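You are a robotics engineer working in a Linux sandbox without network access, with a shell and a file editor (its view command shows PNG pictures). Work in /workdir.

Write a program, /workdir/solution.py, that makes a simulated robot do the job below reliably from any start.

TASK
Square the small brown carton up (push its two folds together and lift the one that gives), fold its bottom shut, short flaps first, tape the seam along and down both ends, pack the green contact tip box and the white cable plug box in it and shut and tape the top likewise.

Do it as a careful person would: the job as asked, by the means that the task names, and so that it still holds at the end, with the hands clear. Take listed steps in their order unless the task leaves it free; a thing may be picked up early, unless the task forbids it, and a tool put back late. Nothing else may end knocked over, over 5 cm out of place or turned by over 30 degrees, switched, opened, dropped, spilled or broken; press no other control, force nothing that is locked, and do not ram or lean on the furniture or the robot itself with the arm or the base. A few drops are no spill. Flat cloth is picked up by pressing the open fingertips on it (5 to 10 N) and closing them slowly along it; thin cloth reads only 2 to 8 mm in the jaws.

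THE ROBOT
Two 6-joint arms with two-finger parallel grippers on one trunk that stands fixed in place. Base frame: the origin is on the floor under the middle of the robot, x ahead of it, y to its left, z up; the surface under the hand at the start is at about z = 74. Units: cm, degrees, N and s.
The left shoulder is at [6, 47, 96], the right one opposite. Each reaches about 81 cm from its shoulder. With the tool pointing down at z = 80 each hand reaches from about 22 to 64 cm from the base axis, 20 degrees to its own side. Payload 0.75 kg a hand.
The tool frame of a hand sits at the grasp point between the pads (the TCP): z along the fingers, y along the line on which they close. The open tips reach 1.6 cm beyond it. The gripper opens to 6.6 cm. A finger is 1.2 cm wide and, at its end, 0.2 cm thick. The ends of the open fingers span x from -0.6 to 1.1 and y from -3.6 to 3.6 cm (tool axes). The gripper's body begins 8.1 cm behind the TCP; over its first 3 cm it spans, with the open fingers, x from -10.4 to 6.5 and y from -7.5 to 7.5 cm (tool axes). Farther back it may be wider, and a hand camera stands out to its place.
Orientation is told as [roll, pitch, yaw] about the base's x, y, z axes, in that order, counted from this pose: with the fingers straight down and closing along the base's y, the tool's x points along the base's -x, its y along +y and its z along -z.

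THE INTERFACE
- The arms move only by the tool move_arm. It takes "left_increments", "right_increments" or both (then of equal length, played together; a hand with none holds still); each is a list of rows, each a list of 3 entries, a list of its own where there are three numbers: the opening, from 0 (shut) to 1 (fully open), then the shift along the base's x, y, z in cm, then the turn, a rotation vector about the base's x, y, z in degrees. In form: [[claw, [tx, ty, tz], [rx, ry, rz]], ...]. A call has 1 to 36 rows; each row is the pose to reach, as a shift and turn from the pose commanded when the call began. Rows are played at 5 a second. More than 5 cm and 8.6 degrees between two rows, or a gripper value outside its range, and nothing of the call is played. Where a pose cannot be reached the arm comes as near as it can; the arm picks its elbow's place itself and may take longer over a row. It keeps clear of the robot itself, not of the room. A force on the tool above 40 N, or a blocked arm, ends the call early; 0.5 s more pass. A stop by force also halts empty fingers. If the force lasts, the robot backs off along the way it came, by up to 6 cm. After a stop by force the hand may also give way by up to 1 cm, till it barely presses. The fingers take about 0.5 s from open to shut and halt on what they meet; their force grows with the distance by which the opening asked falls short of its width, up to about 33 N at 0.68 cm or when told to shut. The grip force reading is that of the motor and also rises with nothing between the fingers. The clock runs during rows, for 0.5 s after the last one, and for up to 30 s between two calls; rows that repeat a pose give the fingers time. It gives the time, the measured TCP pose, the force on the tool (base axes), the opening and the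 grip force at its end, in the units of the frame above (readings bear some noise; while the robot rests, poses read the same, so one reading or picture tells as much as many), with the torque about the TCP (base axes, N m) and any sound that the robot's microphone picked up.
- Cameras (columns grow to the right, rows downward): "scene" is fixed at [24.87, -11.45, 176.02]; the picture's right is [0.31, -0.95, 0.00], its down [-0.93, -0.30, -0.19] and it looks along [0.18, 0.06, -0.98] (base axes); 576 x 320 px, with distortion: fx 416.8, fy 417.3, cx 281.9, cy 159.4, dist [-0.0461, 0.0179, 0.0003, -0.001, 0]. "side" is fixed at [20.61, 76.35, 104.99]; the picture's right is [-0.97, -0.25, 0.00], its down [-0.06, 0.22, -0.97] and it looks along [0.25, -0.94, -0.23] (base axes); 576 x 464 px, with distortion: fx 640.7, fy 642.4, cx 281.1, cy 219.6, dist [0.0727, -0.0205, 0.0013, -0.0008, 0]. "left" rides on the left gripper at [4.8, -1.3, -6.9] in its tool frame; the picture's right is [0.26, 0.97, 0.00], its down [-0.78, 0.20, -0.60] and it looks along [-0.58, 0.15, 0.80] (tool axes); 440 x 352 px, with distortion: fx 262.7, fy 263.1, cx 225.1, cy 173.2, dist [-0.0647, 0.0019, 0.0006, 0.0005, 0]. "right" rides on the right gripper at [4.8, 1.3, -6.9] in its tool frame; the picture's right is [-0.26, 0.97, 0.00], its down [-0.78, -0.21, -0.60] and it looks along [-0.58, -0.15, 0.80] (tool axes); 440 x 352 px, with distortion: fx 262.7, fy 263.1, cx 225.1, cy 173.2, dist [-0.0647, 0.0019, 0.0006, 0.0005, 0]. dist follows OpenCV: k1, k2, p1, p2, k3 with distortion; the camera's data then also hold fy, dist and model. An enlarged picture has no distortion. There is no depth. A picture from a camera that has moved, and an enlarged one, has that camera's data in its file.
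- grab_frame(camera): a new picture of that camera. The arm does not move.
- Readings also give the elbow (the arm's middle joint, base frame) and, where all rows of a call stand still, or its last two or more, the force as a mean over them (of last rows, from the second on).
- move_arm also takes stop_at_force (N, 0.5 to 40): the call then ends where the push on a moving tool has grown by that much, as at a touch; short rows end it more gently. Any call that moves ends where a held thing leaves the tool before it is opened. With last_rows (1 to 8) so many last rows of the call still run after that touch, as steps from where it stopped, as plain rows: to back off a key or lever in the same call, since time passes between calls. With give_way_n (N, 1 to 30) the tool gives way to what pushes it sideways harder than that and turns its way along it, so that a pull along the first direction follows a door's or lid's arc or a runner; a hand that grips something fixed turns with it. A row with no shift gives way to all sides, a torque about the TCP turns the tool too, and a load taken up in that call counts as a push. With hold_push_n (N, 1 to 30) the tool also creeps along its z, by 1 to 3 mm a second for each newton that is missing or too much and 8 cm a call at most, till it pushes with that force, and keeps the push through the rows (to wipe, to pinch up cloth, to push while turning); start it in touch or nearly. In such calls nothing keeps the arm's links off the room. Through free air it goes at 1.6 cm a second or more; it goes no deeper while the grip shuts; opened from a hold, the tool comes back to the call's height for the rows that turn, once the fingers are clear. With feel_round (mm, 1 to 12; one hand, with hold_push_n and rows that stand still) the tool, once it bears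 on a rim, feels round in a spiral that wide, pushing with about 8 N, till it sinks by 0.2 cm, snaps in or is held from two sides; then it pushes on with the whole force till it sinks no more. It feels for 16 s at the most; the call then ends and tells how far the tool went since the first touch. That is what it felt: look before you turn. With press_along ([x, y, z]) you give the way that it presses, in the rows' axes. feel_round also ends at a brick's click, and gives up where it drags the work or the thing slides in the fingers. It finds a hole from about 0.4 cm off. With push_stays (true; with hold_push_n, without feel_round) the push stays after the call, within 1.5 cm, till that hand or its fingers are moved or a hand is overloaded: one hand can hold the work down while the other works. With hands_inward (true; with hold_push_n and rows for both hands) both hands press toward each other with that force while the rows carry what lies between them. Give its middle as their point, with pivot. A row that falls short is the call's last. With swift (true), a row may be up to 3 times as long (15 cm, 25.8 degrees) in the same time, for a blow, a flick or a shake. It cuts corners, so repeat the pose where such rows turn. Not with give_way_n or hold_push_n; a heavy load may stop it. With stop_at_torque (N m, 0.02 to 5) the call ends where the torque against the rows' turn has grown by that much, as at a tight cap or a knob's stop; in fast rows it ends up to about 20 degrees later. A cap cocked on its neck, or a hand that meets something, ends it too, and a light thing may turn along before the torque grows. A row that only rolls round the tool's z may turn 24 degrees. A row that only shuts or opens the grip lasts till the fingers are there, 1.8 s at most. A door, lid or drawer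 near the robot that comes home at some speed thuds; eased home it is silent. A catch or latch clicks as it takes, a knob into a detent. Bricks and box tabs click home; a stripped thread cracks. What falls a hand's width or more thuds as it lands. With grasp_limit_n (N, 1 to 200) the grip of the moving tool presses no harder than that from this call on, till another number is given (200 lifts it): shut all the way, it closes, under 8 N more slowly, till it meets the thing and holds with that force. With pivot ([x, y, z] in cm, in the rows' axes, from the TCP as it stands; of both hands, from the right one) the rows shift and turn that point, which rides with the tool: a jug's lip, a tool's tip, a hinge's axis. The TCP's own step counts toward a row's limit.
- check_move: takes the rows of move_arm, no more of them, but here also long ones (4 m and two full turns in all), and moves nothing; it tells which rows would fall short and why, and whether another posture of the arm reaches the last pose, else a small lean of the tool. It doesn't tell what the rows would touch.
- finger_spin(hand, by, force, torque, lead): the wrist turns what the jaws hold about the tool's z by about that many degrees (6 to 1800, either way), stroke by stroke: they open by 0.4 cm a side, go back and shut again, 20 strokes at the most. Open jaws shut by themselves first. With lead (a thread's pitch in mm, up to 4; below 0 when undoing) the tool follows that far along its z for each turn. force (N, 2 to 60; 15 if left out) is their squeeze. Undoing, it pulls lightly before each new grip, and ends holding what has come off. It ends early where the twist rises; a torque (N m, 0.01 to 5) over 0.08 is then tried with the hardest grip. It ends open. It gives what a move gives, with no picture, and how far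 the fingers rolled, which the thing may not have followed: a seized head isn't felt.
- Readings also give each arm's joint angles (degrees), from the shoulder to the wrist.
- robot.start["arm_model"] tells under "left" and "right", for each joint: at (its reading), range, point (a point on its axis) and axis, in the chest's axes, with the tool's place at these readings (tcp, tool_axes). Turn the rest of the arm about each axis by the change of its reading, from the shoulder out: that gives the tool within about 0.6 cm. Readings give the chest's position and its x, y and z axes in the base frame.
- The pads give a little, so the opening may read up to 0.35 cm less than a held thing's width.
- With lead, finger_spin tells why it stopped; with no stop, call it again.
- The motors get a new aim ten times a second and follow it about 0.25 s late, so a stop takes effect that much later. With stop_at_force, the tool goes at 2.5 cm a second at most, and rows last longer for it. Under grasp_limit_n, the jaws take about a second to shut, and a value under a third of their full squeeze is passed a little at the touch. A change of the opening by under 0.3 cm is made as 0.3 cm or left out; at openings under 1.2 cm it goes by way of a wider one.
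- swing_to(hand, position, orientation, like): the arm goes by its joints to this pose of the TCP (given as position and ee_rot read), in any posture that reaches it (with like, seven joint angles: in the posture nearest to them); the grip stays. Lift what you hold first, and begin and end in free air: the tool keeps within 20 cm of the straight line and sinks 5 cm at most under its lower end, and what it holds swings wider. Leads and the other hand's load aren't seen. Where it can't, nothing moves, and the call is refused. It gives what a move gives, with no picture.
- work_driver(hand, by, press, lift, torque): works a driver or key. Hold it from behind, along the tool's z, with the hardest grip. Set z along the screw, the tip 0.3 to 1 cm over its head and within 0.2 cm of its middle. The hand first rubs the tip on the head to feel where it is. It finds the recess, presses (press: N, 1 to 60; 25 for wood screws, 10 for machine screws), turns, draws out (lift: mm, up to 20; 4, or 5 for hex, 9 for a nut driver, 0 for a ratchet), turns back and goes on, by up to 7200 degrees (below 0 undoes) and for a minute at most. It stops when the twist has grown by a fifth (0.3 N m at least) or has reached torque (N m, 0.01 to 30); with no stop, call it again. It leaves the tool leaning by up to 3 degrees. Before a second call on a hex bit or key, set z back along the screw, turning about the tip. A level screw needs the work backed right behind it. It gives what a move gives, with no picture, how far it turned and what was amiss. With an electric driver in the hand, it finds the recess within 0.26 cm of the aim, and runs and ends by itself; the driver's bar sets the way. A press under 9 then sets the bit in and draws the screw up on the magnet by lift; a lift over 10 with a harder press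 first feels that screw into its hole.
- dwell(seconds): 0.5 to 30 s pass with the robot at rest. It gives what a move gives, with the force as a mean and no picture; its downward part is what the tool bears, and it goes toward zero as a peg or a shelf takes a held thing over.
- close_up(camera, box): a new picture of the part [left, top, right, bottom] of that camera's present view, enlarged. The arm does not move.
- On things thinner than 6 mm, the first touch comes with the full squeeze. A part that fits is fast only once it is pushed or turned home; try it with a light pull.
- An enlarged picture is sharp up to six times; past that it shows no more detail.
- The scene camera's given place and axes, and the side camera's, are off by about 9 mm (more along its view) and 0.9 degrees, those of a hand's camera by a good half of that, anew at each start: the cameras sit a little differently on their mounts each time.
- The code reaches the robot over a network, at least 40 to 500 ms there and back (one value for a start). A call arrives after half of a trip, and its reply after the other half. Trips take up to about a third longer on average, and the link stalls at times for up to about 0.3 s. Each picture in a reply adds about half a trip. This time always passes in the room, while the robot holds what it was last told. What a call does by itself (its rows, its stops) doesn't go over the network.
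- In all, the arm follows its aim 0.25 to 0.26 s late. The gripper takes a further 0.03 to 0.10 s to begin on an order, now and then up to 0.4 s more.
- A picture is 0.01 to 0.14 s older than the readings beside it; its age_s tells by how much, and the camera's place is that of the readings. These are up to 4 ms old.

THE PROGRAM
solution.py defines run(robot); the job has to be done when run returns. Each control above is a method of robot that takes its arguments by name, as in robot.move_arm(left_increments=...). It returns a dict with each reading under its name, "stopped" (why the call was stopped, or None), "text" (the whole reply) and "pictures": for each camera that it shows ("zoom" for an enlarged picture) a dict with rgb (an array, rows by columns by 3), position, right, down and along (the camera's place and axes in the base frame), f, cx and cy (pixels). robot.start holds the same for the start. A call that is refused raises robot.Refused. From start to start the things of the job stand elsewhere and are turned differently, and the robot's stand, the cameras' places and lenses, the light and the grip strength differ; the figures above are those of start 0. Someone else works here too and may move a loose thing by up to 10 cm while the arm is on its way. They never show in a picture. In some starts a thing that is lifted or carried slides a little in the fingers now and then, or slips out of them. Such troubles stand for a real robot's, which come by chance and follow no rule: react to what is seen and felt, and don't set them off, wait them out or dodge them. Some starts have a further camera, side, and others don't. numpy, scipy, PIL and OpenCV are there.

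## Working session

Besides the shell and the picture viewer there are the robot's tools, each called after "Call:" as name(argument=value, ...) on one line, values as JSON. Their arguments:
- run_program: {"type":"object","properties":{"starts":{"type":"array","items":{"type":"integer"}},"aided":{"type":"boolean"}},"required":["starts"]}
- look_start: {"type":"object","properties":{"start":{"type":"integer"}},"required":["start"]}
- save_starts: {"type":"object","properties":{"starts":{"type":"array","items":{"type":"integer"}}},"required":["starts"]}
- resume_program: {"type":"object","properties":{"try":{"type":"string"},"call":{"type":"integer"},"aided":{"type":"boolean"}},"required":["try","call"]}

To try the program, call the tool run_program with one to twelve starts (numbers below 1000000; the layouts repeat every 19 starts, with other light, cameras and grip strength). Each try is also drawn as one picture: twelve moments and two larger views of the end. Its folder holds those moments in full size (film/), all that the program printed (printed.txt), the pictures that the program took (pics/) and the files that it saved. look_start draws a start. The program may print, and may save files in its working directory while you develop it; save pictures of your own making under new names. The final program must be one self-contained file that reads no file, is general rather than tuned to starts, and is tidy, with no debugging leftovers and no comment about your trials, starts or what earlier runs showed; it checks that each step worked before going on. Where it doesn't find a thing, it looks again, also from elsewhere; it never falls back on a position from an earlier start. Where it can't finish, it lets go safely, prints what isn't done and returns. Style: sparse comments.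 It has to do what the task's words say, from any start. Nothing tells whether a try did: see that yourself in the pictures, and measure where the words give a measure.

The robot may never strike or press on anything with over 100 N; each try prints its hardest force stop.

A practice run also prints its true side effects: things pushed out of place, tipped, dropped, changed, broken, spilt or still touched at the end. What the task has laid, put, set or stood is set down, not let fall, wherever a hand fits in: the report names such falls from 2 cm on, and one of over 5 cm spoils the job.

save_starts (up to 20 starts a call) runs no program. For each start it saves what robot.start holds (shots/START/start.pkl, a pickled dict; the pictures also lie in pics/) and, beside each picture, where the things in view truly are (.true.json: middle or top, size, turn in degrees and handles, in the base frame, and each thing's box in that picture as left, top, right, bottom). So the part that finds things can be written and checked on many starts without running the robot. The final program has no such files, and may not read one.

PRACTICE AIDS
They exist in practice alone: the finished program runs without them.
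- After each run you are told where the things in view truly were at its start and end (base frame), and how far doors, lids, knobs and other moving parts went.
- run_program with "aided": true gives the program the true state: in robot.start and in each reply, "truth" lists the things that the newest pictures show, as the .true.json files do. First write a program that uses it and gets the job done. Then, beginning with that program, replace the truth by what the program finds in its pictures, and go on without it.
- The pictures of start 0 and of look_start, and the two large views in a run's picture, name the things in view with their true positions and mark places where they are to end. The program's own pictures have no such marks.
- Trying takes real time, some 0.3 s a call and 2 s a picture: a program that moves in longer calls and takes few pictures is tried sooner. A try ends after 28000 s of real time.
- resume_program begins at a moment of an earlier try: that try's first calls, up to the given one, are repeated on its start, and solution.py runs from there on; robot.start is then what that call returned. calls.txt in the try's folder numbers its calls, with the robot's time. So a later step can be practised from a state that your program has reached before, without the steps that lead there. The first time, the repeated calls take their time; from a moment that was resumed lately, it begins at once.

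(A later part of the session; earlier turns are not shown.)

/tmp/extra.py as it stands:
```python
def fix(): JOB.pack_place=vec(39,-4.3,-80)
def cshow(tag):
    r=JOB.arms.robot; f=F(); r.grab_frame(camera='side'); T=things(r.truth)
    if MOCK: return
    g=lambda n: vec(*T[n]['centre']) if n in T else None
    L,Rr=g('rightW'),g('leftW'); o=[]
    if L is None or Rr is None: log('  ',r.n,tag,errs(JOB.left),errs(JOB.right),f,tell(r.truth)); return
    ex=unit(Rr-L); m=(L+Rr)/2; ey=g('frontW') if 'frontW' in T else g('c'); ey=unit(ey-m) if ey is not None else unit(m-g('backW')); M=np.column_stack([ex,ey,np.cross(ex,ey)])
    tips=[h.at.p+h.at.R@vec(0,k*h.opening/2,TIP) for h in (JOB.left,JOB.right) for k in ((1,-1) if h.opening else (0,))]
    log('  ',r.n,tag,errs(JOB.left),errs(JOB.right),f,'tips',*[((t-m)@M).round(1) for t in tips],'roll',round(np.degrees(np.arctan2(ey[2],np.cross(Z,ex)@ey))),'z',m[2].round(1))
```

```bash
cd /workdir; ls; wc -l src/*.py; cat dev/steps.sh; cat dev/build.sh
```

```text
__pycache__
dev
m1.png
m2.png
pics
runs
shots
solution.py
src
start0
  105 src/a_geom.py
  266 src/b_arm.py
  343 src/c_eye.py
  382 src/d_job.py
  123 src/dev_head.py
  217 src/e_flaps.py
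   98 src/f_tape.py
   90 src/g_pack.py
 1624 total
CL="crease_left_flap crease_flaps fold_long_flaps take_gun lay_tape put_gun_back"
REST="square_up stand_up brace $CL turn_upright pack $CL"
#!/bin/bash
# build.sh "step step ..." [rundir mark] ; extra dev code in /tmp/extra.py
cd /workdir
{ cat src/[a-z]_*.py src/dev_head.py; [ -f /tmp/extra.py ] && cat /tmp/extra.py
python3 - "$@" <<'P'
import sys,base64,glob
print('STEPS =',sys.argv[1].split())
if len(sys.argv)>2:
    d=glob.glob('runs/'+sys.argv[2])[0]; print('STATE =',base64.b64encode(open(f'{d}/state_{sys.argv[3]}.bin','rb').read()))
    sys.stderr.write(f"resume {d} call {[l for l in open(d+'/log.txt') if l.startswith('MARK '+sys.argv[3]+' ')][-1].split()[2]}\n")
else: print('STATE = None')
P
} > solution.py; python3 -m py_compile solution.py
if [ -z "$NOMOCK" ]; then st=${ST:-$(echo "${2:-start0}" | sed 's/.*start//')}; python3 dev/mock.py $((st%19)) 2>&1 | grep -v "^  \|^MARK\|^$" | cut -c1-200 | awk '!/^MOCK/ || n++<3' | tail -15; fi
```

```bash
cd /workdir; cat src/a_geom.py src/b_arm.py
```

```text
"""Erect a flat carton, shut and tape its bottom, pack two boxes in it, shut and tape its top.

Units are cm, degrees and N, in the robot's base frame.
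"""
from collections import namedtuple
from contextlib import suppress
from copy import copy
from functools import cached_property

import cv2
import numpy as np
from scipy.optimize import least_squares, minimize
from scipy.spatial.transform import Rotation

X, Y, Z = np.eye(3)
DOWN = np.diag([-1.0, 1.0, -1.0])
TABLE = 74.0
PLATFORM_FRONT, PLATFORM_TOP = 18.0, 83.3
TIP, OPEN = 1.6, 6.6
BOARD = 0.35

Pose = namedtuple("Pose", "p R opening q", defaults=[None, None])


class Trouble(Exception):
    """A step did not work."""


class Slipped(Trouble):
    """What a hand held has left it."""


def vec(*values):
    return np.array(values, float)


def unit(v):
    return np.asarray(v, float) / np.linalg.norm(v)


def sin(angle):
    return np.sin(np.radians(angle))


def cos(angle):
    return np.cos(np.radians(angle))


def wrap(angle, period=360):
    return (angle + period / 2) % period - period / 2


def heading(angle):
    return vec(cos(angle), sin(angle), 0)


def bearing(v):
    return np.degrees(np.arctan2(v[1], v[0]))


def rot(axis, angle):
    return cv2.Rodrigues(unit(axis) * np.radians(angle))[0]


def from_rotvec(v):
    return cv2.Rodrigues(np.radians(np.asarray(v, float)))[0]


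def to_rotvec(R):
    return np.degrees(Rotation.from_matrix(R).as_rotvec())


def aim(azimuth, lean, roll=0):
    """Fingers leaning from straight down toward azimuth; at roll 0 the bracket is on that side."""
    return rot(Z, azimuth) @ rot(Y, -lean) @ DOWN @ rot(Z, roll)


def by_tip(tip, R, opening=None):
    return Pose(tip - TIP * R[:, 2], R, opening)


def by_corner(corner, R, opening=None):
    """Pose with the lower corner of the leaning fingertips at a point."""
    return Pose(corner - R @ vec(1.1, 0, TIP), R, opening)


def shifted(pose, shift, opening=None):
    return Pose(pose.p + shift, pose.R, opening)


def backed(pose, distance, opening=None):
    return shifted(pose, -distance * pose.R[:, 2], opening)


def steps_between(a, b, speed, turn):
    most = max(np.linalg.norm(b.p - a.p) / speed, np.linalg.norm(to_rotvec(b.R @ a.R.T)) / turn)
    return max(1, int(np.ceil(most - 1e-6)))


def between(a, b, steps):
    turn = to_rotvec(b.R @ a.R.T)
    return [Pose(a.p + (b.p - a.p) * t, from_rotvec(turn * t) @ a.R, b.opening)
            for t in np.arange(1, steps) / steps] + [b]


# ---------------------------------------------------------------- arms

LIMITS = vec([-175, 175], [-104, 70], [2, 178], [-175, 175], [-105, 126], [-175, 175])
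UPPER_ARM, FOREARM, WRIST = vec(5.955, 0, 30), 30.0, 20.0
FLANGE = rot(Y, -90) @ DOWN
FRICTION = vec(0.25, 0.95, 0.62, 0.37, 0.42, 0.37)  # degrees that a moving joint trails by
COMPLIANCE = vec(0.31, 0.55, 0.3, 0.78, 0.5, 1.5)  # degrees per N m
SAG = (3.8 * Z, vec(0, 0, -12))
# Outline of the gripper in its tool frame: tips, rail, camera, bracket, motor.
OUTLINE = vec([0, 3.6, 1.6], [0, -3.6, 1.6], [0, 7.5, -8.5], [0, -7.5, -8.5], [0, 7.5, -11],
              [0, -7.5, -11], [6.5, 0, -7], [-10.4, 0, -8.5], [-10.4, 0, -13], [3, 0, -20], [-3, 0, -20])


def leeway(q):
    """How far joints are from their limits and from the straight wrist."""
    return min((q - LIMITS[:, 0]).min(), (LIMITS[:, 1] - q).min(), 1.5 * (abs(q[4]) - 6))


class Hand:
    """One arm. Poses and joints are the true ones; only `reading` and `command` are the motors'."""

    def __init__(self, name, readings):
        self.name = name
        self.side = 1 if name == "right" else -1
        self.shoulder = vec(*readings["chest position"]) + readings["arm_model"][name]["point"][1]
        self.offsets, self.bias = np.zeros(6), np.zeros(6)
        self.opening = OPEN
        self.load, self.outline = None, OUTLINE
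        self.read(readings)
        self.command = self.reading
        self.restart()

    def read(self, readings):
        turn = Rotation.from_euler("xyz", readings[self.name + "_ee_rot"], degrees=True)
        self.reading = Pose(vec(*readings[self.name + "_position"]), turn.as_matrix() @ DOWN)
        self.motors = np.delete(vec(*readings[self.name + "_joint angles"]), 2)
        self.width = readings[self.name + "_grip_width"]

    @property
    def at(self):
        return self.pose_of(self.motors + self.offsets)

    def restart(self):
        """Plan the next move from where the hand is, not from where it was meant to be."""
        self.goal, self.q = self.at, self.motors + self.offsets
        asked = self.solve(self.command, self.motors)
        lag = 0 if asked is None else asked - self.motors - self.bias - self.give(self.q)
        self.lag = np.clip(lag / FRICTION, -1, 1)

    def chain(self, q):
        base = rot(Z, self.side * q[0])
        elbow = self.shoulder + base @ rot(Y, q[1]) @ UPPER_ARM
        forearm = base @ rot(Y, q[1] + q[2] - 90)
        wrist = elbow + FOREARM * forearm[:, 0]
        rolled = forearm @ rot(X, self.side * q[3])
        R = rolled @ rot(Y, q[4]) @ rot(X, self.side * q[5]) @ FLANGE
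        axes = [self.side * Z, base[:, 1], base[:, 1], self.side * forearm[:, 0], rolled[:, 1], self.side * R[:, 2]]
        points = [self.shoulder, self.shoulder, elbow, wrist, wrist, wrist]
        return Pose(wrist + WRIST * R[:, 2], R), np.array(axes), np.array(points)

    def pose_of(self, q):
        return self.chain(q)[0]

    def stretch(self, pose):
        return np.linalg.norm(pose.p - WRIST * pose.R[:, 2] - self.shoulder)

    def off_platform(self, pose):
        points = pose.p + self.outline @ pose.R.T
        return np.maximum(points[:, 0] - PLATFORM_FRONT, points[:, 2] - PLATFORM_TOP).min()

    def postures(self, pose):
        """The joints for a pose, with the wrist bent one way and the other."""
        d = pose.p - WRIST * pose.R[:, 2] - self.shoulder
        length, upper = np.linalg.norm(d), np.linalg.norm(UPPER_ARM)
        if length > upper + FOREARM - 0.05:
            return []
        rise = np.arctan2(d[2], np.hypot(d[0], d[1]))
        up = rise + np.arccos((upper ** 2 + length ** 2 - FOREARM ** 2) / (2 * upper * length))
        down = rise - np.arccos((FOREARM ** 2 + length ** 2 - upper ** 2) / (2 * FOREARM * length))
        q2 = 90 - np.degrees(up + np.arctan2(UPPER_ARM[0], UPPER_ARM[2]))
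        q3 = 90 - np.degrees(down) - q2
        M = (rot(Z, bearing(d)) @ rot(Y, q2 + q3 - 90)).T @ pose.R @ FLANGE.T
        q5 = np.degrees(np.arccos(np.clip(M[0, 0], -1, 1)))
        q1, q4, q6 = self.side * vec(bearing(d), bearing([-M[2, 0], M[1, 0]]), bearing([M[0, 2], M[0, 1]]))
        return [vec(q1, q2, q3, q4, q5, q6), vec(q1, q2, q3, wrap(q4 + 180), -q5, wrap(q6 + 180))]

    def solve(self, pose, near):
        """The joints for a pose, with the wrist bent the same way as in `near`; None if it is too far."""
        options = self.postures(pose)
        return near + wrap(options[int(near[4] < 0)] - near) if options else None

    def plan(self, path):
        """The leeway that a path leaves, and the posture to begin it in."""
        poses = [path[0]] + [p for a, b in zip(path, path[1:]) for p in between(a, b, steps_between(a, b, 3, 6))]
        reach = 8 * min(min(60.3 - self.stretch(pose), self.off_platform(pose) - 2.5) for pose in poses)
        if reach < 0:
            return reach, None
        options = []
        for first in self.postures(path[0]):
            worst, q = min(reach, 25), first
            for pose in poses:
                q = self.solve(pose, q)
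                worst = min(worst, leeway(q))
            options.append((worst, first))
        return max(options, key=lambda option: min(option[0], 12) + 4 * (option[1][4] * self.q[4] > 0))

    def choose(self, paths, enough=10):
        """The first of the paths that suits the arm well, or else the one that suits it best."""
        best, best_margin = None, 0
        for path in paths:
            margin = self.plan(path)[0]
            if margin > enough:
                return path
            if margin > best_margin:
                best, best_margin = path, margin
        if best is None:
            raise Trouble(f"the {self.name} hand cannot reach its work")
        return best

    def lowest(self, pose):
        return pose.p[2] + (self.outline @ pose.R[2]).min()

    def lift(self, q, floor):
        """Postures that go straight up, as far as reach and wrist allow, till the hand is above a height."""
        way, pose = [q], self.pose_of(q)
        while self.lowest(pose) < floor - 0.1:
            pose = shifted(pose, min(floor - self.lowest(pose), 3.5) * Z)
            while self.stretch(pose) > 60.2:
                pose = shifted(pose, unit((self.shoulder - pose.p + WRIST * pose.R[:, 2]) * vec(1, 1, 0)) / 4)
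            q = self.solve(pose, way[-1])
            if leeway(q) < min(leeway(way[-1]), 9) or abs(q[3] - way[-1][3]) > 15:
                q[3:] = way[-1][3:]
            way.append(q)
            pose = self.pose_of(q)
        return way

    def route(self, q, floor, opening=None):
        """Up to the floor, over by the joints, and down to a posture."""
        up, down = self.lift(self.q, floor), self.lift(q, floor)[::-1]
        steps = int(np.abs((down[0] - up[-1]) * vec(1, 1, 1, 0.8, 0.8, 0.6)).max() / 3.5) + 1
        over = np.linspace(up[-1], down[0], steps + 1)[1:-1]
        for joints in over:
            while self.lowest(self.pose_of(joints)) < floor - 1:
                joints[1] -= 0.5
        return ([self.pose_of(joints)._replace(q=joints) for joints in up[1:]]
                + [self.pose_of(joints)._replace(opening=opening, q=joints) for joints in (*over, *down, q, q)])

    def leg(self, target, steps):
        if target.q is None:
            return between(self.goal, target, steps)
        return [self.pose_of(q)._replace(opening=target.opening, q=q) for q in np.linspace(self.q, target.q, steps + 1)[1:]]

    def torques(self, q, force, point):
        pose, axes, points = self.chain(q)
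        return (np.cross(pose.p + pose.R @ point - points, force) * axes).sum(axis=1) / 100

    def give(self, q, push=None):
        loads = [load for load in (SAG, self.load, push) if load is not None]
        return COMPLIANCE * sum(self.torques(q, *load) for load in loads)

    def advance(self, pose, push):
        """Take the pose as the goal; returns the command that allows for the joints' friction and give."""
        q = self.solve(pose, self.q) if pose.q is None else pose.q
        if q is None:
            raise Trouble(f"the {self.name} hand cannot reach {np.round(pose.p)}")
        self.lag = np.clip(self.lag + (q - self.q) / 0.12, -1, 1)
        self.goal, self.q = Pose(pose.p, pose.R), q
        if pose.opening is not None:
            self.opening = pose.opening
        asked = q - self.offsets + self.bias + FRICTION * self.lag + self.give(q, push)
        return self.pose_of(asked)._replace(opening=self.opening)


class Arms:
    def __init__(self, robot):
        self.robot = robot
        self.left, self.right = Hand("left", robot.start), Hand("right", robot.start)
        self.heard = ""

    def call(self, control, **arguments):
        reply = getattr(self.robot, control)(**arguments)
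        self.left.read(reply)
        self.right.read(reply)
        self.heard += " ".join(line for line in reply["text"].splitlines() if line.startswith("heard"))
        return reply

    def move(self, paths, speed=2.5, turn=5.5, push=None, **options):
        """Lead hands through their lists of poses in step, allowing for the forces that they are to push with."""
        paths = {hand: [path] if isinstance(path, Pose) else path for hand, path in paths.items()}
        rows = {hand: [hand.command] for hand in paths}
        for index in range(max(map(len, paths.values()))):
            targets = {hand: path[min(index, len(path) - 1)] for hand, path in paths.items()}
            steps = max(steps_between(hand.goal, target, speed, turn) for hand, target in targets.items())
            legs = {hand: hand.leg(target, steps) for hand, target in targets.items()}
            for step in range(steps):
                commands = {hand: hand.advance(leg[step], (push or {}).get(hand)) for hand, leg in legs.items()}
                parts = max(steps_between(rows[hand][-1], row, 4.8, 8.3) for hand, row in commands.items())
                for hand, row in commands.items():
                    rows[hand] += between(rows[hand][-1], row, parts)
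        for first in range(1, len(next(iter(rows.values()))), 36):
            for hand in paths:
                chunk = rows[hand][first:first + 36]
                options[hand.name + "_increments"] = [
                    [row.opening / OPEN, (row.p - hand.command.p).tolist(), to_rotvec(row.R @ hand.command.R.T).tolist()]
                    for row in chunk]
                hand.command = chunk[-1]
            reply = self.call("move_arm", **options)
            stopped = reply["stopped"] or ("out of reach" if "out of reach" in reply["text"] else None)
            if stopped:
                for hand in paths:
                    hand.command = hand.reading
                    hand.restart()
                raise (Slipped if "left the tool" in stopped else Trouble)("the arm was stopped: " + stopped)

    def press(self, poses, push=None, speed=1.2):
        """Move to poses in touch with something, which the robot may mistake for a hold that is lost."""
        for _ in range(4):
            with suppress(Slipped):
                return self.move({hand: [pose] * 2 for hand, pose in poses.items()}, speed, push=push)

    def settle(self, *hands, within=0.2):
        """Work off what the hands miss their goals by. For free air only."""
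        for _ in range(2):
            off = [hand for hand in hands if np.linalg.norm(hand.at.p - hand.goal.p) > within]
            if not off:
                return
            for hand in off:
                miss = np.clip(hand.q - hand.motors - hand.offsets, -1.5, 1.5)
                hand.bias, hand.q = hand.bias + miss, hand.q - miss
            self.move({hand: [hand.goal] * 2 for hand in off})

    def grip(self, hand, opening):
        self.move({hand: [hand.goal._replace(opening=opening)] * 4})
        return hand.width

    def swing(self, hand, q):
        """Go by the robot's own joint move, after which the commanded pose is known exactly."""
        pose = hand.pose_of(q - hand.offsets + hand.give(q))
        angles = Rotation.from_matrix(pose.R @ DOWN.T).as_euler("xyz", degrees=True)
        reply = self.call("swing_to", hand=hand.name, position=pose.p.tolist(), orientation=angles.tolist(),
                          like=np.insert(q - hand.offsets, 2, 0).tolist())
        hand.command = hand.reading if reply["stopped"] else pose
        hand.restart()

    def flip_wrist(self, hand, q, floor):
        """Plain moves do not get through the straight wrist, so swing through it, high up at the robot's side."""
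        straight = vec(0, -30, 100, (hand.q[3] + q[3]) / 2, 14 * np.sign(hand.q[4]), (hand.q[5] + q[5]) / 2)
        self.move({hand: hand.route(straight, floor)}, 4, 7.5)
        self.swing(hand, straight * vec(1, 1, 1, 1, -1, 1))

    def travel(self, paths, floor):
        """Bring hands to the beginning of their paths, in postures that suit all of the path."""
        routes = {}
        for hand, path in paths.items():
            path = [path] if isinstance(path, Pose) else path
            if np.abs(hand.motors + hand.offsets - hand.q).max() > 20:
                hand.restart()
            q = hand.plan(path)[1]
            if q is None:
                raise Trouble(f"the {hand.name} hand cannot reach {np.round(path[0].p)}")
            if q[4] * hand.q[4] < 0:
                self.flip_wrist(hand, q, floor)
            routes[hand], hand.bias = hand.route(q, floor, path[0].opening), np.zeros(6)
        self.move(routes, 4, 7.5)
```

```bash
cd /workdir; cat src/c_eye.py
```

```text
# ---------------------------------------------------------------- seeing

PER_CM = 3
MAP = np.dstack(np.meshgrid(np.arange(10, 85, 1 / PER_CM), np.arange(-95, 55, 1 / PER_CM), 0, indexing="ij"))


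def block(x, y, z):
    return vec(*[(i, j, k) for i in x for j in y for k in z])


def drum(radius, z):
    return vec(*[radius * heading(angle) + k * Z for angle in range(0, 360, 15) for k in z])


def footprint(solids, border=0.0, origin=MAP[0, 0], shape=MAP.shape[:2]):
    """Mask on the map of convex solids seen from above."""
    mask = np.zeros(shape, np.uint8)
    for corners in solids:
        pixels = (corners - origin)[:, 1::-1] * PER_CM * 16
        cv2.fillConvexPoly(mask, cv2.convexHull(pixels.astype(np.int32)), 1, shift=4)
    return cv2.distanceTransform(1 - mask, cv2.DIST_L2, 3) <= border * PER_CM


def stencil(solids, border=0.0):
    """Footprint about the origin, to be slid over the map."""
    reach = int(np.linalg.norm(np.vstack(solids)[:, :2], axis=1).max() + border + 1)
    return footprint(solids, border, vec(-reach, -reach, 0), (2 * reach * PER_CM + 1,) * 2)


def share(mask, shape):
    """For each place on the map, how much of the stencil the mask covers."""
    return cv2.filter2D(mask.astype(np.float32), -1, (shape / shape.sum()).astype(np.float32), borderType=cv2.BORDER_CONSTANT)


class View:
    """A picture and the place of the camera that took it."""

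    def __init__(self, picture):
        self.rgb = picture["rgb"]
        self.axes = np.column_stack([picture[k] for k in ("right", "down", "along")])
        self.position = vec(*picture["position"])
        self.focal = vec(picture["f"], picture.get("fy") or picture["f"])
        self.middle = vec(picture["cx"], picture["cy"])
        self.bend = np.zeros(5) if picture.get("dist") is None else vec(*picture["dist"])
        self.size = self.rgb.shape[1::-1]

    @cached_property
    def colours(self):
        return Colours(self.rgb)

    def moved(self, R, position):
        view = copy(self)
        view.axes, view.position = R @ self.axes, position
        return view

    def slopes_of(self, points):
        local = (points - self.position) @ self.axes
        return local[..., :2] / np.maximum(local[..., 2:], 1)

    def slopes_at(self, pixels):
        flat = (pixels - self.middle) / self.focal
        return cv2.undistortPoints(flat.reshape(-1, 1, 2), np.eye(3), self.bend).reshape(flat.shape)

    def project(self, points):
        flat = self.slopes_of(points)
        r2 = np.minimum((flat ** 2).sum(axis=-1, keepdims=True), 2)
        return self.middle + self.focal * flat * (1 + self.bend[0] * r2 + self.bend[1] * r2 ** 2)

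    def scale(self, point):
        return self.focal[0] / max((point - self.position) @ self.axes[:, 2], 1)

    def from_above(self, height):
        """Colours of the picture, laid out on the map at this height."""
        return Colours(sample(self.rgb, self.project(MAP + height * Z)))

    def fill(self, solids):
        """Mask of convex solids, each given by its corners."""
        mask = np.zeros(self.size[::-1], np.uint8)
        for corners in solids:
            cv2.fillConvexPoly(mask, cv2.convexHull((self.project(corners) * 16).astype(np.int32)), 1, shift=4)
        return mask > 0

    def match(self, solids, rays):
        """For each ray, the two corners (numbered through all solids) of the outline's nearest side."""
        gaps, ends, first = [], [], 0
        for corners in solids:
            seen = self.slopes_of(corners)
            hull = cv2.convexHull(seen.astype(np.float32), returnPoints=False)[:, 0]
            sides = np.column_stack([hull, np.roll(hull, -1)])
            normals = (seen[sides[:, 1]] - seen[hull])[:, ::-1] * vec(1, -1)
            outside = (rays @ normals.T - (seen[hull] * normals).sum(axis=1)) / np.linalg.norm(normals, axis=1)
            gaps.append(outside.max(axis=1))
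            ends.append(first + sides[outside.argmax(axis=1)])
            first += len(corners)
        return np.array(ends)[np.argmin(gaps, axis=0), np.arange(len(rays))]

    def misses(self, solids, rays, ends):
        """How far the rays pass outside their sides of the outline, in units of what can be expected."""
        corners = np.vstack(solids)
        a, b = self.slopes_of(corners)[ends.T]
        normals = (b - a)[:, ::-1] * vec(1, -1)
        depth = np.linalg.norm(corners[ends].mean(axis=1) - self.position, axis=1)
        return ((rays - a) * normals).sum(axis=1) / np.linalg.norm(normals, axis=1) / np.hypot(0.6 / self.focal[0], 0.08 / depth)

    def rim(self, colour, solids, slack):
        """Rays to where a thing of that colour, near these solids, borders on the table."""
        scale = self.scale(solids[0].mean(axis=0))
        core, middle = self.fill(solids), self.project(np.vstack(solids).mean(axis=0))
        near = cv2.distanceTransform((~core).astype(np.uint8), cv2.DIST_L2, 3) < slack * scale
        parts = [part for part in blobs(closed(getattr(self.colours, colour) & near, 5))
                 if (part & core).sum() > 0.1 * part.sum() > 0.6 * scale ** 2]
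        steps = np.linspace(-4, 4, 17)
        found = [np.zeros((0, 2))]
        for part in parts:
            line = max(cv2.findContours(part.astype(np.uint8), cv2.RETR_EXTERNAL, cv2.CHAIN_APPROX_NONE)[0], key=len)
            line = line[:, 0].astype(float)
            out = (np.roll(line, -4, axis=0) - np.roll(line, 4, axis=0))[:, ::-1] * vec(-1, 1)
            out /= np.linalg.norm(out, axis=1, keepdims=True) + 1e-9
            across = line[:, None] + steps[:, None] * out[:, None]
            hues = sample(self.colours.hue, across)
            contrast = np.median(self.colours.hue[part], axis=0) - hues[:, -1]
            share = np.einsum("nsc,nc->ns", hues - hues[:, -1:], contrast) / ((contrast ** 2).sum(axis=1)[:, None] + 1e-9)
            crossing = np.clip(2 * np.maximum.accumulate(share[:, ::-1], axis=1) - 0.5, 0, 1).sum(axis=1) / 2
            on_table = sample(self.colours.blue.astype(np.float32), across[:, -1:])[:, 0] > 0.9
            outer = ((line - middle) * out).sum(axis=1) > 0
            found.append((line + (crossing - 4.25)[:, None] * out)[on_table & outer & (crossing > 1) & (crossing < 7.5)])
        found = np.vstack(found)
        return self.slopes_at(found[::max(4, int(1.5 * scale))]) if len(found) > 15 else np.zeros((0, 2))


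def sample(image, pixels):
    return cv2.remap(image, pixels.astype(np.float32), None, cv2.INTER_LINEAR)


class Colours:
    """Masks of the colours, with the light balanced on the blue table top."""

    def __init__(self, rgb):
        smooth = cv2.GaussianBlur(rgb.astype(np.float32), (0, 0), 0.8)
        r, g, b = cv2.split(smooth)
        table = smooth[(b > 1.35 * r + 8) & (b > 1.1 * g) & (b < 1.6 * g)]
        if len(table) > 1000:
            smooth *= np.float32([89, 120, 156]) / np.median(table, axis=0)
            r, g, b = cv2.split(smooth)
        warmth = (r - b) / (r + b + 20)
        redness = (r - g) / (r + g + 20)
        self.hue = smooth / (r + g + b + 10)[..., None]
        self.light = np.maximum(np.maximum(r, g), b)
        self.green = (g - np.maximum(r, b)) / (g + 20) > 0.08
        self.blue = (warmth < -0.13) & (b > g) & (b > 55)
        self.red = (redness > 0.18) & (g - b < 0.22 * (r - g))
        self.orange = (warmth > 0.37) & (redness > 0.1) & ~self.red
        self.fiery = self.red | self.orange
        self.brown = (warmth > 0.13) & (warmth < 0.4) & (redness > 0.03) & (r > 55) & ~self.red
        self.white = (np.abs(warmth) < 0.1) & (self.light > 150) & ~self.green


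def blobs(mask, clean=3):
    """Masks of the connected parts, largest first."""
    mask = cv2.morphologyEx(mask.astype(np.uint8), cv2.MORPH_OPEN, np.ones((clean, clean), np.uint8))
    _, labels, stats, _ = cv2.connectedComponentsWithStats(mask)
    return [labels == 1 + i for i in np.argsort(-stats[1:, cv2.CC_STAT_AREA])[:20]]


def closed(mask, size):
    disc = cv2.getStructuringElement(cv2.MORPH_ELLIPSE, (size, size))
    return cv2.morphologyEx(mask.astype(np.uint8), cv2.MORPH_CLOSE, disc) > 0


def on_table(place, height=0.0):
    return vec(place[0], place[1], TABLE + height)


class Thing:
    """Something made of convex solids. Its place is x, y and yaw, then any angles that its shape has."""

    def __init__(self, name, colour, *solids):
        self.name, self.colour, self.solids = name, colour, solids
        self.size = np.ptp(np.vstack(solids), axis=0)

    def shape(self):
        return self.solids

    def at(self, place):
        return [corners @ rot(Z, place[2]).T + on_table(place) for corners in self.shape(*place[3:])]


def turned(corners, axis, angle, about):
    return (corners - about) @ rot(axis, angle).T + about


class Sleeve(Thing):
    """The carton lying on a long wall, from flat to square; its place is the middle of that wall."""

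    def shape(self, angle=2):
        bottom, right, left, top, near_fold, far_fold = self.solids
        shift = 17 * vec(cos(angle) - cos(2), 0, sin(angle) - sin(2))
        return (bottom, turned(right, -Y, angle - 2, vec(12.15, 0, BOARD)), turned(left, -Y, angle - 2, vec(-11.95, 0, BOARD)),
                top + shift, near_fold, far_fold + shift)


class Carton(Thing):
    """The standing carton; x runs along it to the robot's right, y across it away from the robot."""

    def shape(self, skew, far, near, short):
        top = self.size[2] * Z
        long_flap, short_flap = block((-11.85, 11.85), (8.5, 8.85), (0, 8.5)), block((12, 12.35), (-8.3, 8.3), (0, 8.3))
        flaps = [turned(long_flap, X, far, 8.5 * Y), turned(long_flap, X, near, 8.5 * Y) * vec(1, -1, 1),
                 turned(short_flap, -Y, short, 12 * X), turned(short_flap, -Y, short, 12 * X) * vec(-1, 1, 1)]
        shear = np.eye(3) + sin(skew) * np.outer(Y, X)
        return [self.solids[0] @ shear] + [(flap + top) @ shear for flap in flaps]


def panel(x, half, z):
    return vec(*[(i, j, h + k) for i, h in zip(x, z) for j in (-half, half) for k in (0, BOARD)])


FLAT = Sleeve("flat carton", "brown",
              panel((-11.65, 12), 13.65, (0, 0)), panel((12.3, 28.7), 13.37, (0, 0.6)),
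              panel((-11.7, 4.7), 13.37, (0.3, 0.95)), panel((5, 28.92), 13.73, (0.95, 1)),
              block((-12.07, 0), (-5, 5), (0, 0.67)), block((17, 29.32), (-5, 5), (0.6, 1.35)))
UPTURNED = Carton("carton", "brown", block((-12.35, 12.35), (-8.85, 8.85), (0, 18.65)))
UPRIGHT = Carton("carton", "brown", block((-12.35, 12.35), (-8.85, 8.85), (0, 10.7)))
GREEN_BOX = Thing("green contact tip box", "green", block((-4.96, 4.96), (-2.48, 2.48), (0, 3.48)))
WHITE_BOX = Thing("white cable plug box", "white", block((-6.27, 6.27), (-2.79, 2.79), (0, 4.5)))
GUN = Thing("tape gun", "fiery", drum(5.3, (0.5, 5.3)), block((-18.4, -5.6), (-3.9, -1.7), (1.2, 4.6)))


def fit_outlines(scene, start, spread, colours, slack):
    """Settings for which the outlines of the solids lie on the rims seen.

    scene(settings) gives a list of views and, for each colour, a list of solids.
    Returns the settings, how unsure each is, and the share of the rims that fit.
    """
    def misses(x):
        views, models = scene(x)
        return np.concatenate([(x - start) / spread] + [views[i].misses(models[k], rays, ends[i, k]) for (i, k), rays in rims.items()])

    def weighed(x):
        found = misses(x)
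        found[len(x):] *= np.sqrt(1 / (1 + (found[len(x):] / width) ** 2))
        return found

    x, rims = start, {}
    for width in (12, 6, 3, 2, 2):
        views, models = scene(x)
        if width in (12, 3):
            rims = {(i, k): view.rim(colour, model, slack if width == 12 else 1.5)
                    for i, view in enumerate(views) for k, (colour, model) in enumerate(zip(colours, models))}
            rims = {key: rays for key, rays in rims.items() if len(rays)}
        ends = {(i, k): views[i].match(models[k], rays) for (i, k), rays in rims.items()}
        fit = least_squares(weighed, x, max_nfev=8)
        x = fit.x
    fitting = np.abs(misses(x)[len(x):]) < 3
    return x, np.sqrt(np.diag(np.linalg.inv(fit.jac.T @ fit.jac))), fitting.sum() / (len(fitting) + 1)


def spot(view, thing, yaws, shoulder, near=None):
    """Rough place of a thing, where a patch of its colour and shape lies on the table."""
    angles = () if near is None else near[3:]
    height = np.vstack(thing.shape(*angles))[:, 2].max()
    colours = view.from_above(TABLE + max(0.6 * height, height - 2))
    inside = getattr(colours, thing.colour)
    if isinstance(thing, Carton):
        inside = footprint([MAP[part] for part in blobs(closed(inside, 9), 1)])
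    best, top = None, 0.55
    for yaw in yaws:
        solids = thing.at((0, 0, yaw, *angles))
        around = stencil(solids, 2.5)
        core = np.pad(stencil(solids), (len(around) - len(stencil(solids))) // 2)
        score = share(inside, core) + share(0.4 * colours.blue - 0.6 * inside, around & ~core)
        score[np.linalg.norm(MAP[..., :2] - shoulder[:2], axis=2) > 85] = 0
        if near is not None:
            score[np.linalg.norm(MAP[..., :2] - near[:2], axis=2) > 16] = 0
        if score.max() > top:
            best, top = vec(*MAP.reshape(-1, 3)[score.argmax()][:2], yaw, *angles), score.max()
    return best


class Eyes:
    """The cameras, placed where they truly are."""

    def __init__(self, arms):
        self.arms = arms
        self.corrections = {name: np.zeros(6) for name in ("left", "right", "scene")}
        self.overhead = "scene", View(arms.robot.start["pictures"]["scene"]), None

    def shoot(self, camera, box=None):
        """A view as the robot reports it, with the joints of the arm that carries the camera."""
        if box is None:
            picture = self.arms.robot.grab_frame(camera=camera)["pictures"][camera]
        else:
            picture = self.arms.robot.close_up(camera=camera, box=box)["pictures"]["zoom"]
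        view, hand = View(picture), getattr(self.arms, camera, None)
        if hand is None:
            return camera, view, None
        tool = hand.reading
        return camera, view.moved(tool.R.T, (view.position - tool.p) @ tool.R), hand.motors

    def place(self, shot):
        camera, view, motors = shot
        correction = self.corrections[camera]
        view = view.moved(from_rotvec(correction[:3]), view.position + correction[3:])
        if motors is None:
            return view
        hand = getattr(self.arms, camera)
        tool = hand.pose_of(motors + hand.offsets)
        return view.moved(tool.R, tool.p + tool.R @ view.position)

    def view(self, camera):
        return self.place(self.shoot(camera))

    def shoot_round(self, solids, border=5.0):
        """An enlarged overhead picture of these solids."""
        whole, corners = self.place(self.overhead), np.vstack(solids)
        pixels = whole.project(corners)
        border *= whole.scale(corners.mean(axis=0))
        low = np.clip(pixels.min(axis=0) - border, 0, vec(*whole.size) - 30)
        high = np.clip(pixels.max(axis=0) + border, low + 30, whole.size)
        return self.shoot("scene", [int(v) for v in (*low, *high)])

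    def locate(self, thing, guess, views):
        """Exact place of a thing that lies near the guess, or None."""
        spread = vec(3, 3, 12, 12, 12, 12, 12)[:len(guess)]
        place, unsure, fitting = fit_outlines(lambda x: (views, [thing.at(x)]), guess, spread, [thing.colour], 3)
        return place if fitting > 0.7 and unsure[:2].max() < 0.2 and unsure[2] < 1.5 else None

    def calibrate(self, shots, places):
        """Find the joint offsets and camera mounts that explain all outlines of the things at once."""
        def scene(x):
            self.arms.left.offsets, self.arms.right.offsets = x[:6], x[6:12]
            self.corrections = dict(zip(self.corrections, x[12:30].reshape(3, 6)))
            return [self.place(shot) for shot in shots], [thing.at(p) for thing, p in zip(places, x[30:].reshape(-1, 3))]

        spread = np.concatenate([[0.3, 0.25, 0.25, 1, 0.75, 1] * 2, [0.15, 0.15, 0.15, 0.12, 0.12, 0.2] * 2,
                                 [0.25, 0.25, 0.25, 0.25, 0.25, 0.45], [10] * 3 * len(places)])
        x, unsure, fitting = fit_outlines(scene, np.concatenate([np.zeros(30), *places.values()]), spread,
                                          [thing.colour for thing in places], 5)
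        scene(x)
        places.update(zip(places, x[30:].reshape(-1, 3)))
        return fitting > 0.93 and unsure[[0, 1, 2, 3, 4, 6, 7, 8, 9, 10]].max() < 0.2
```

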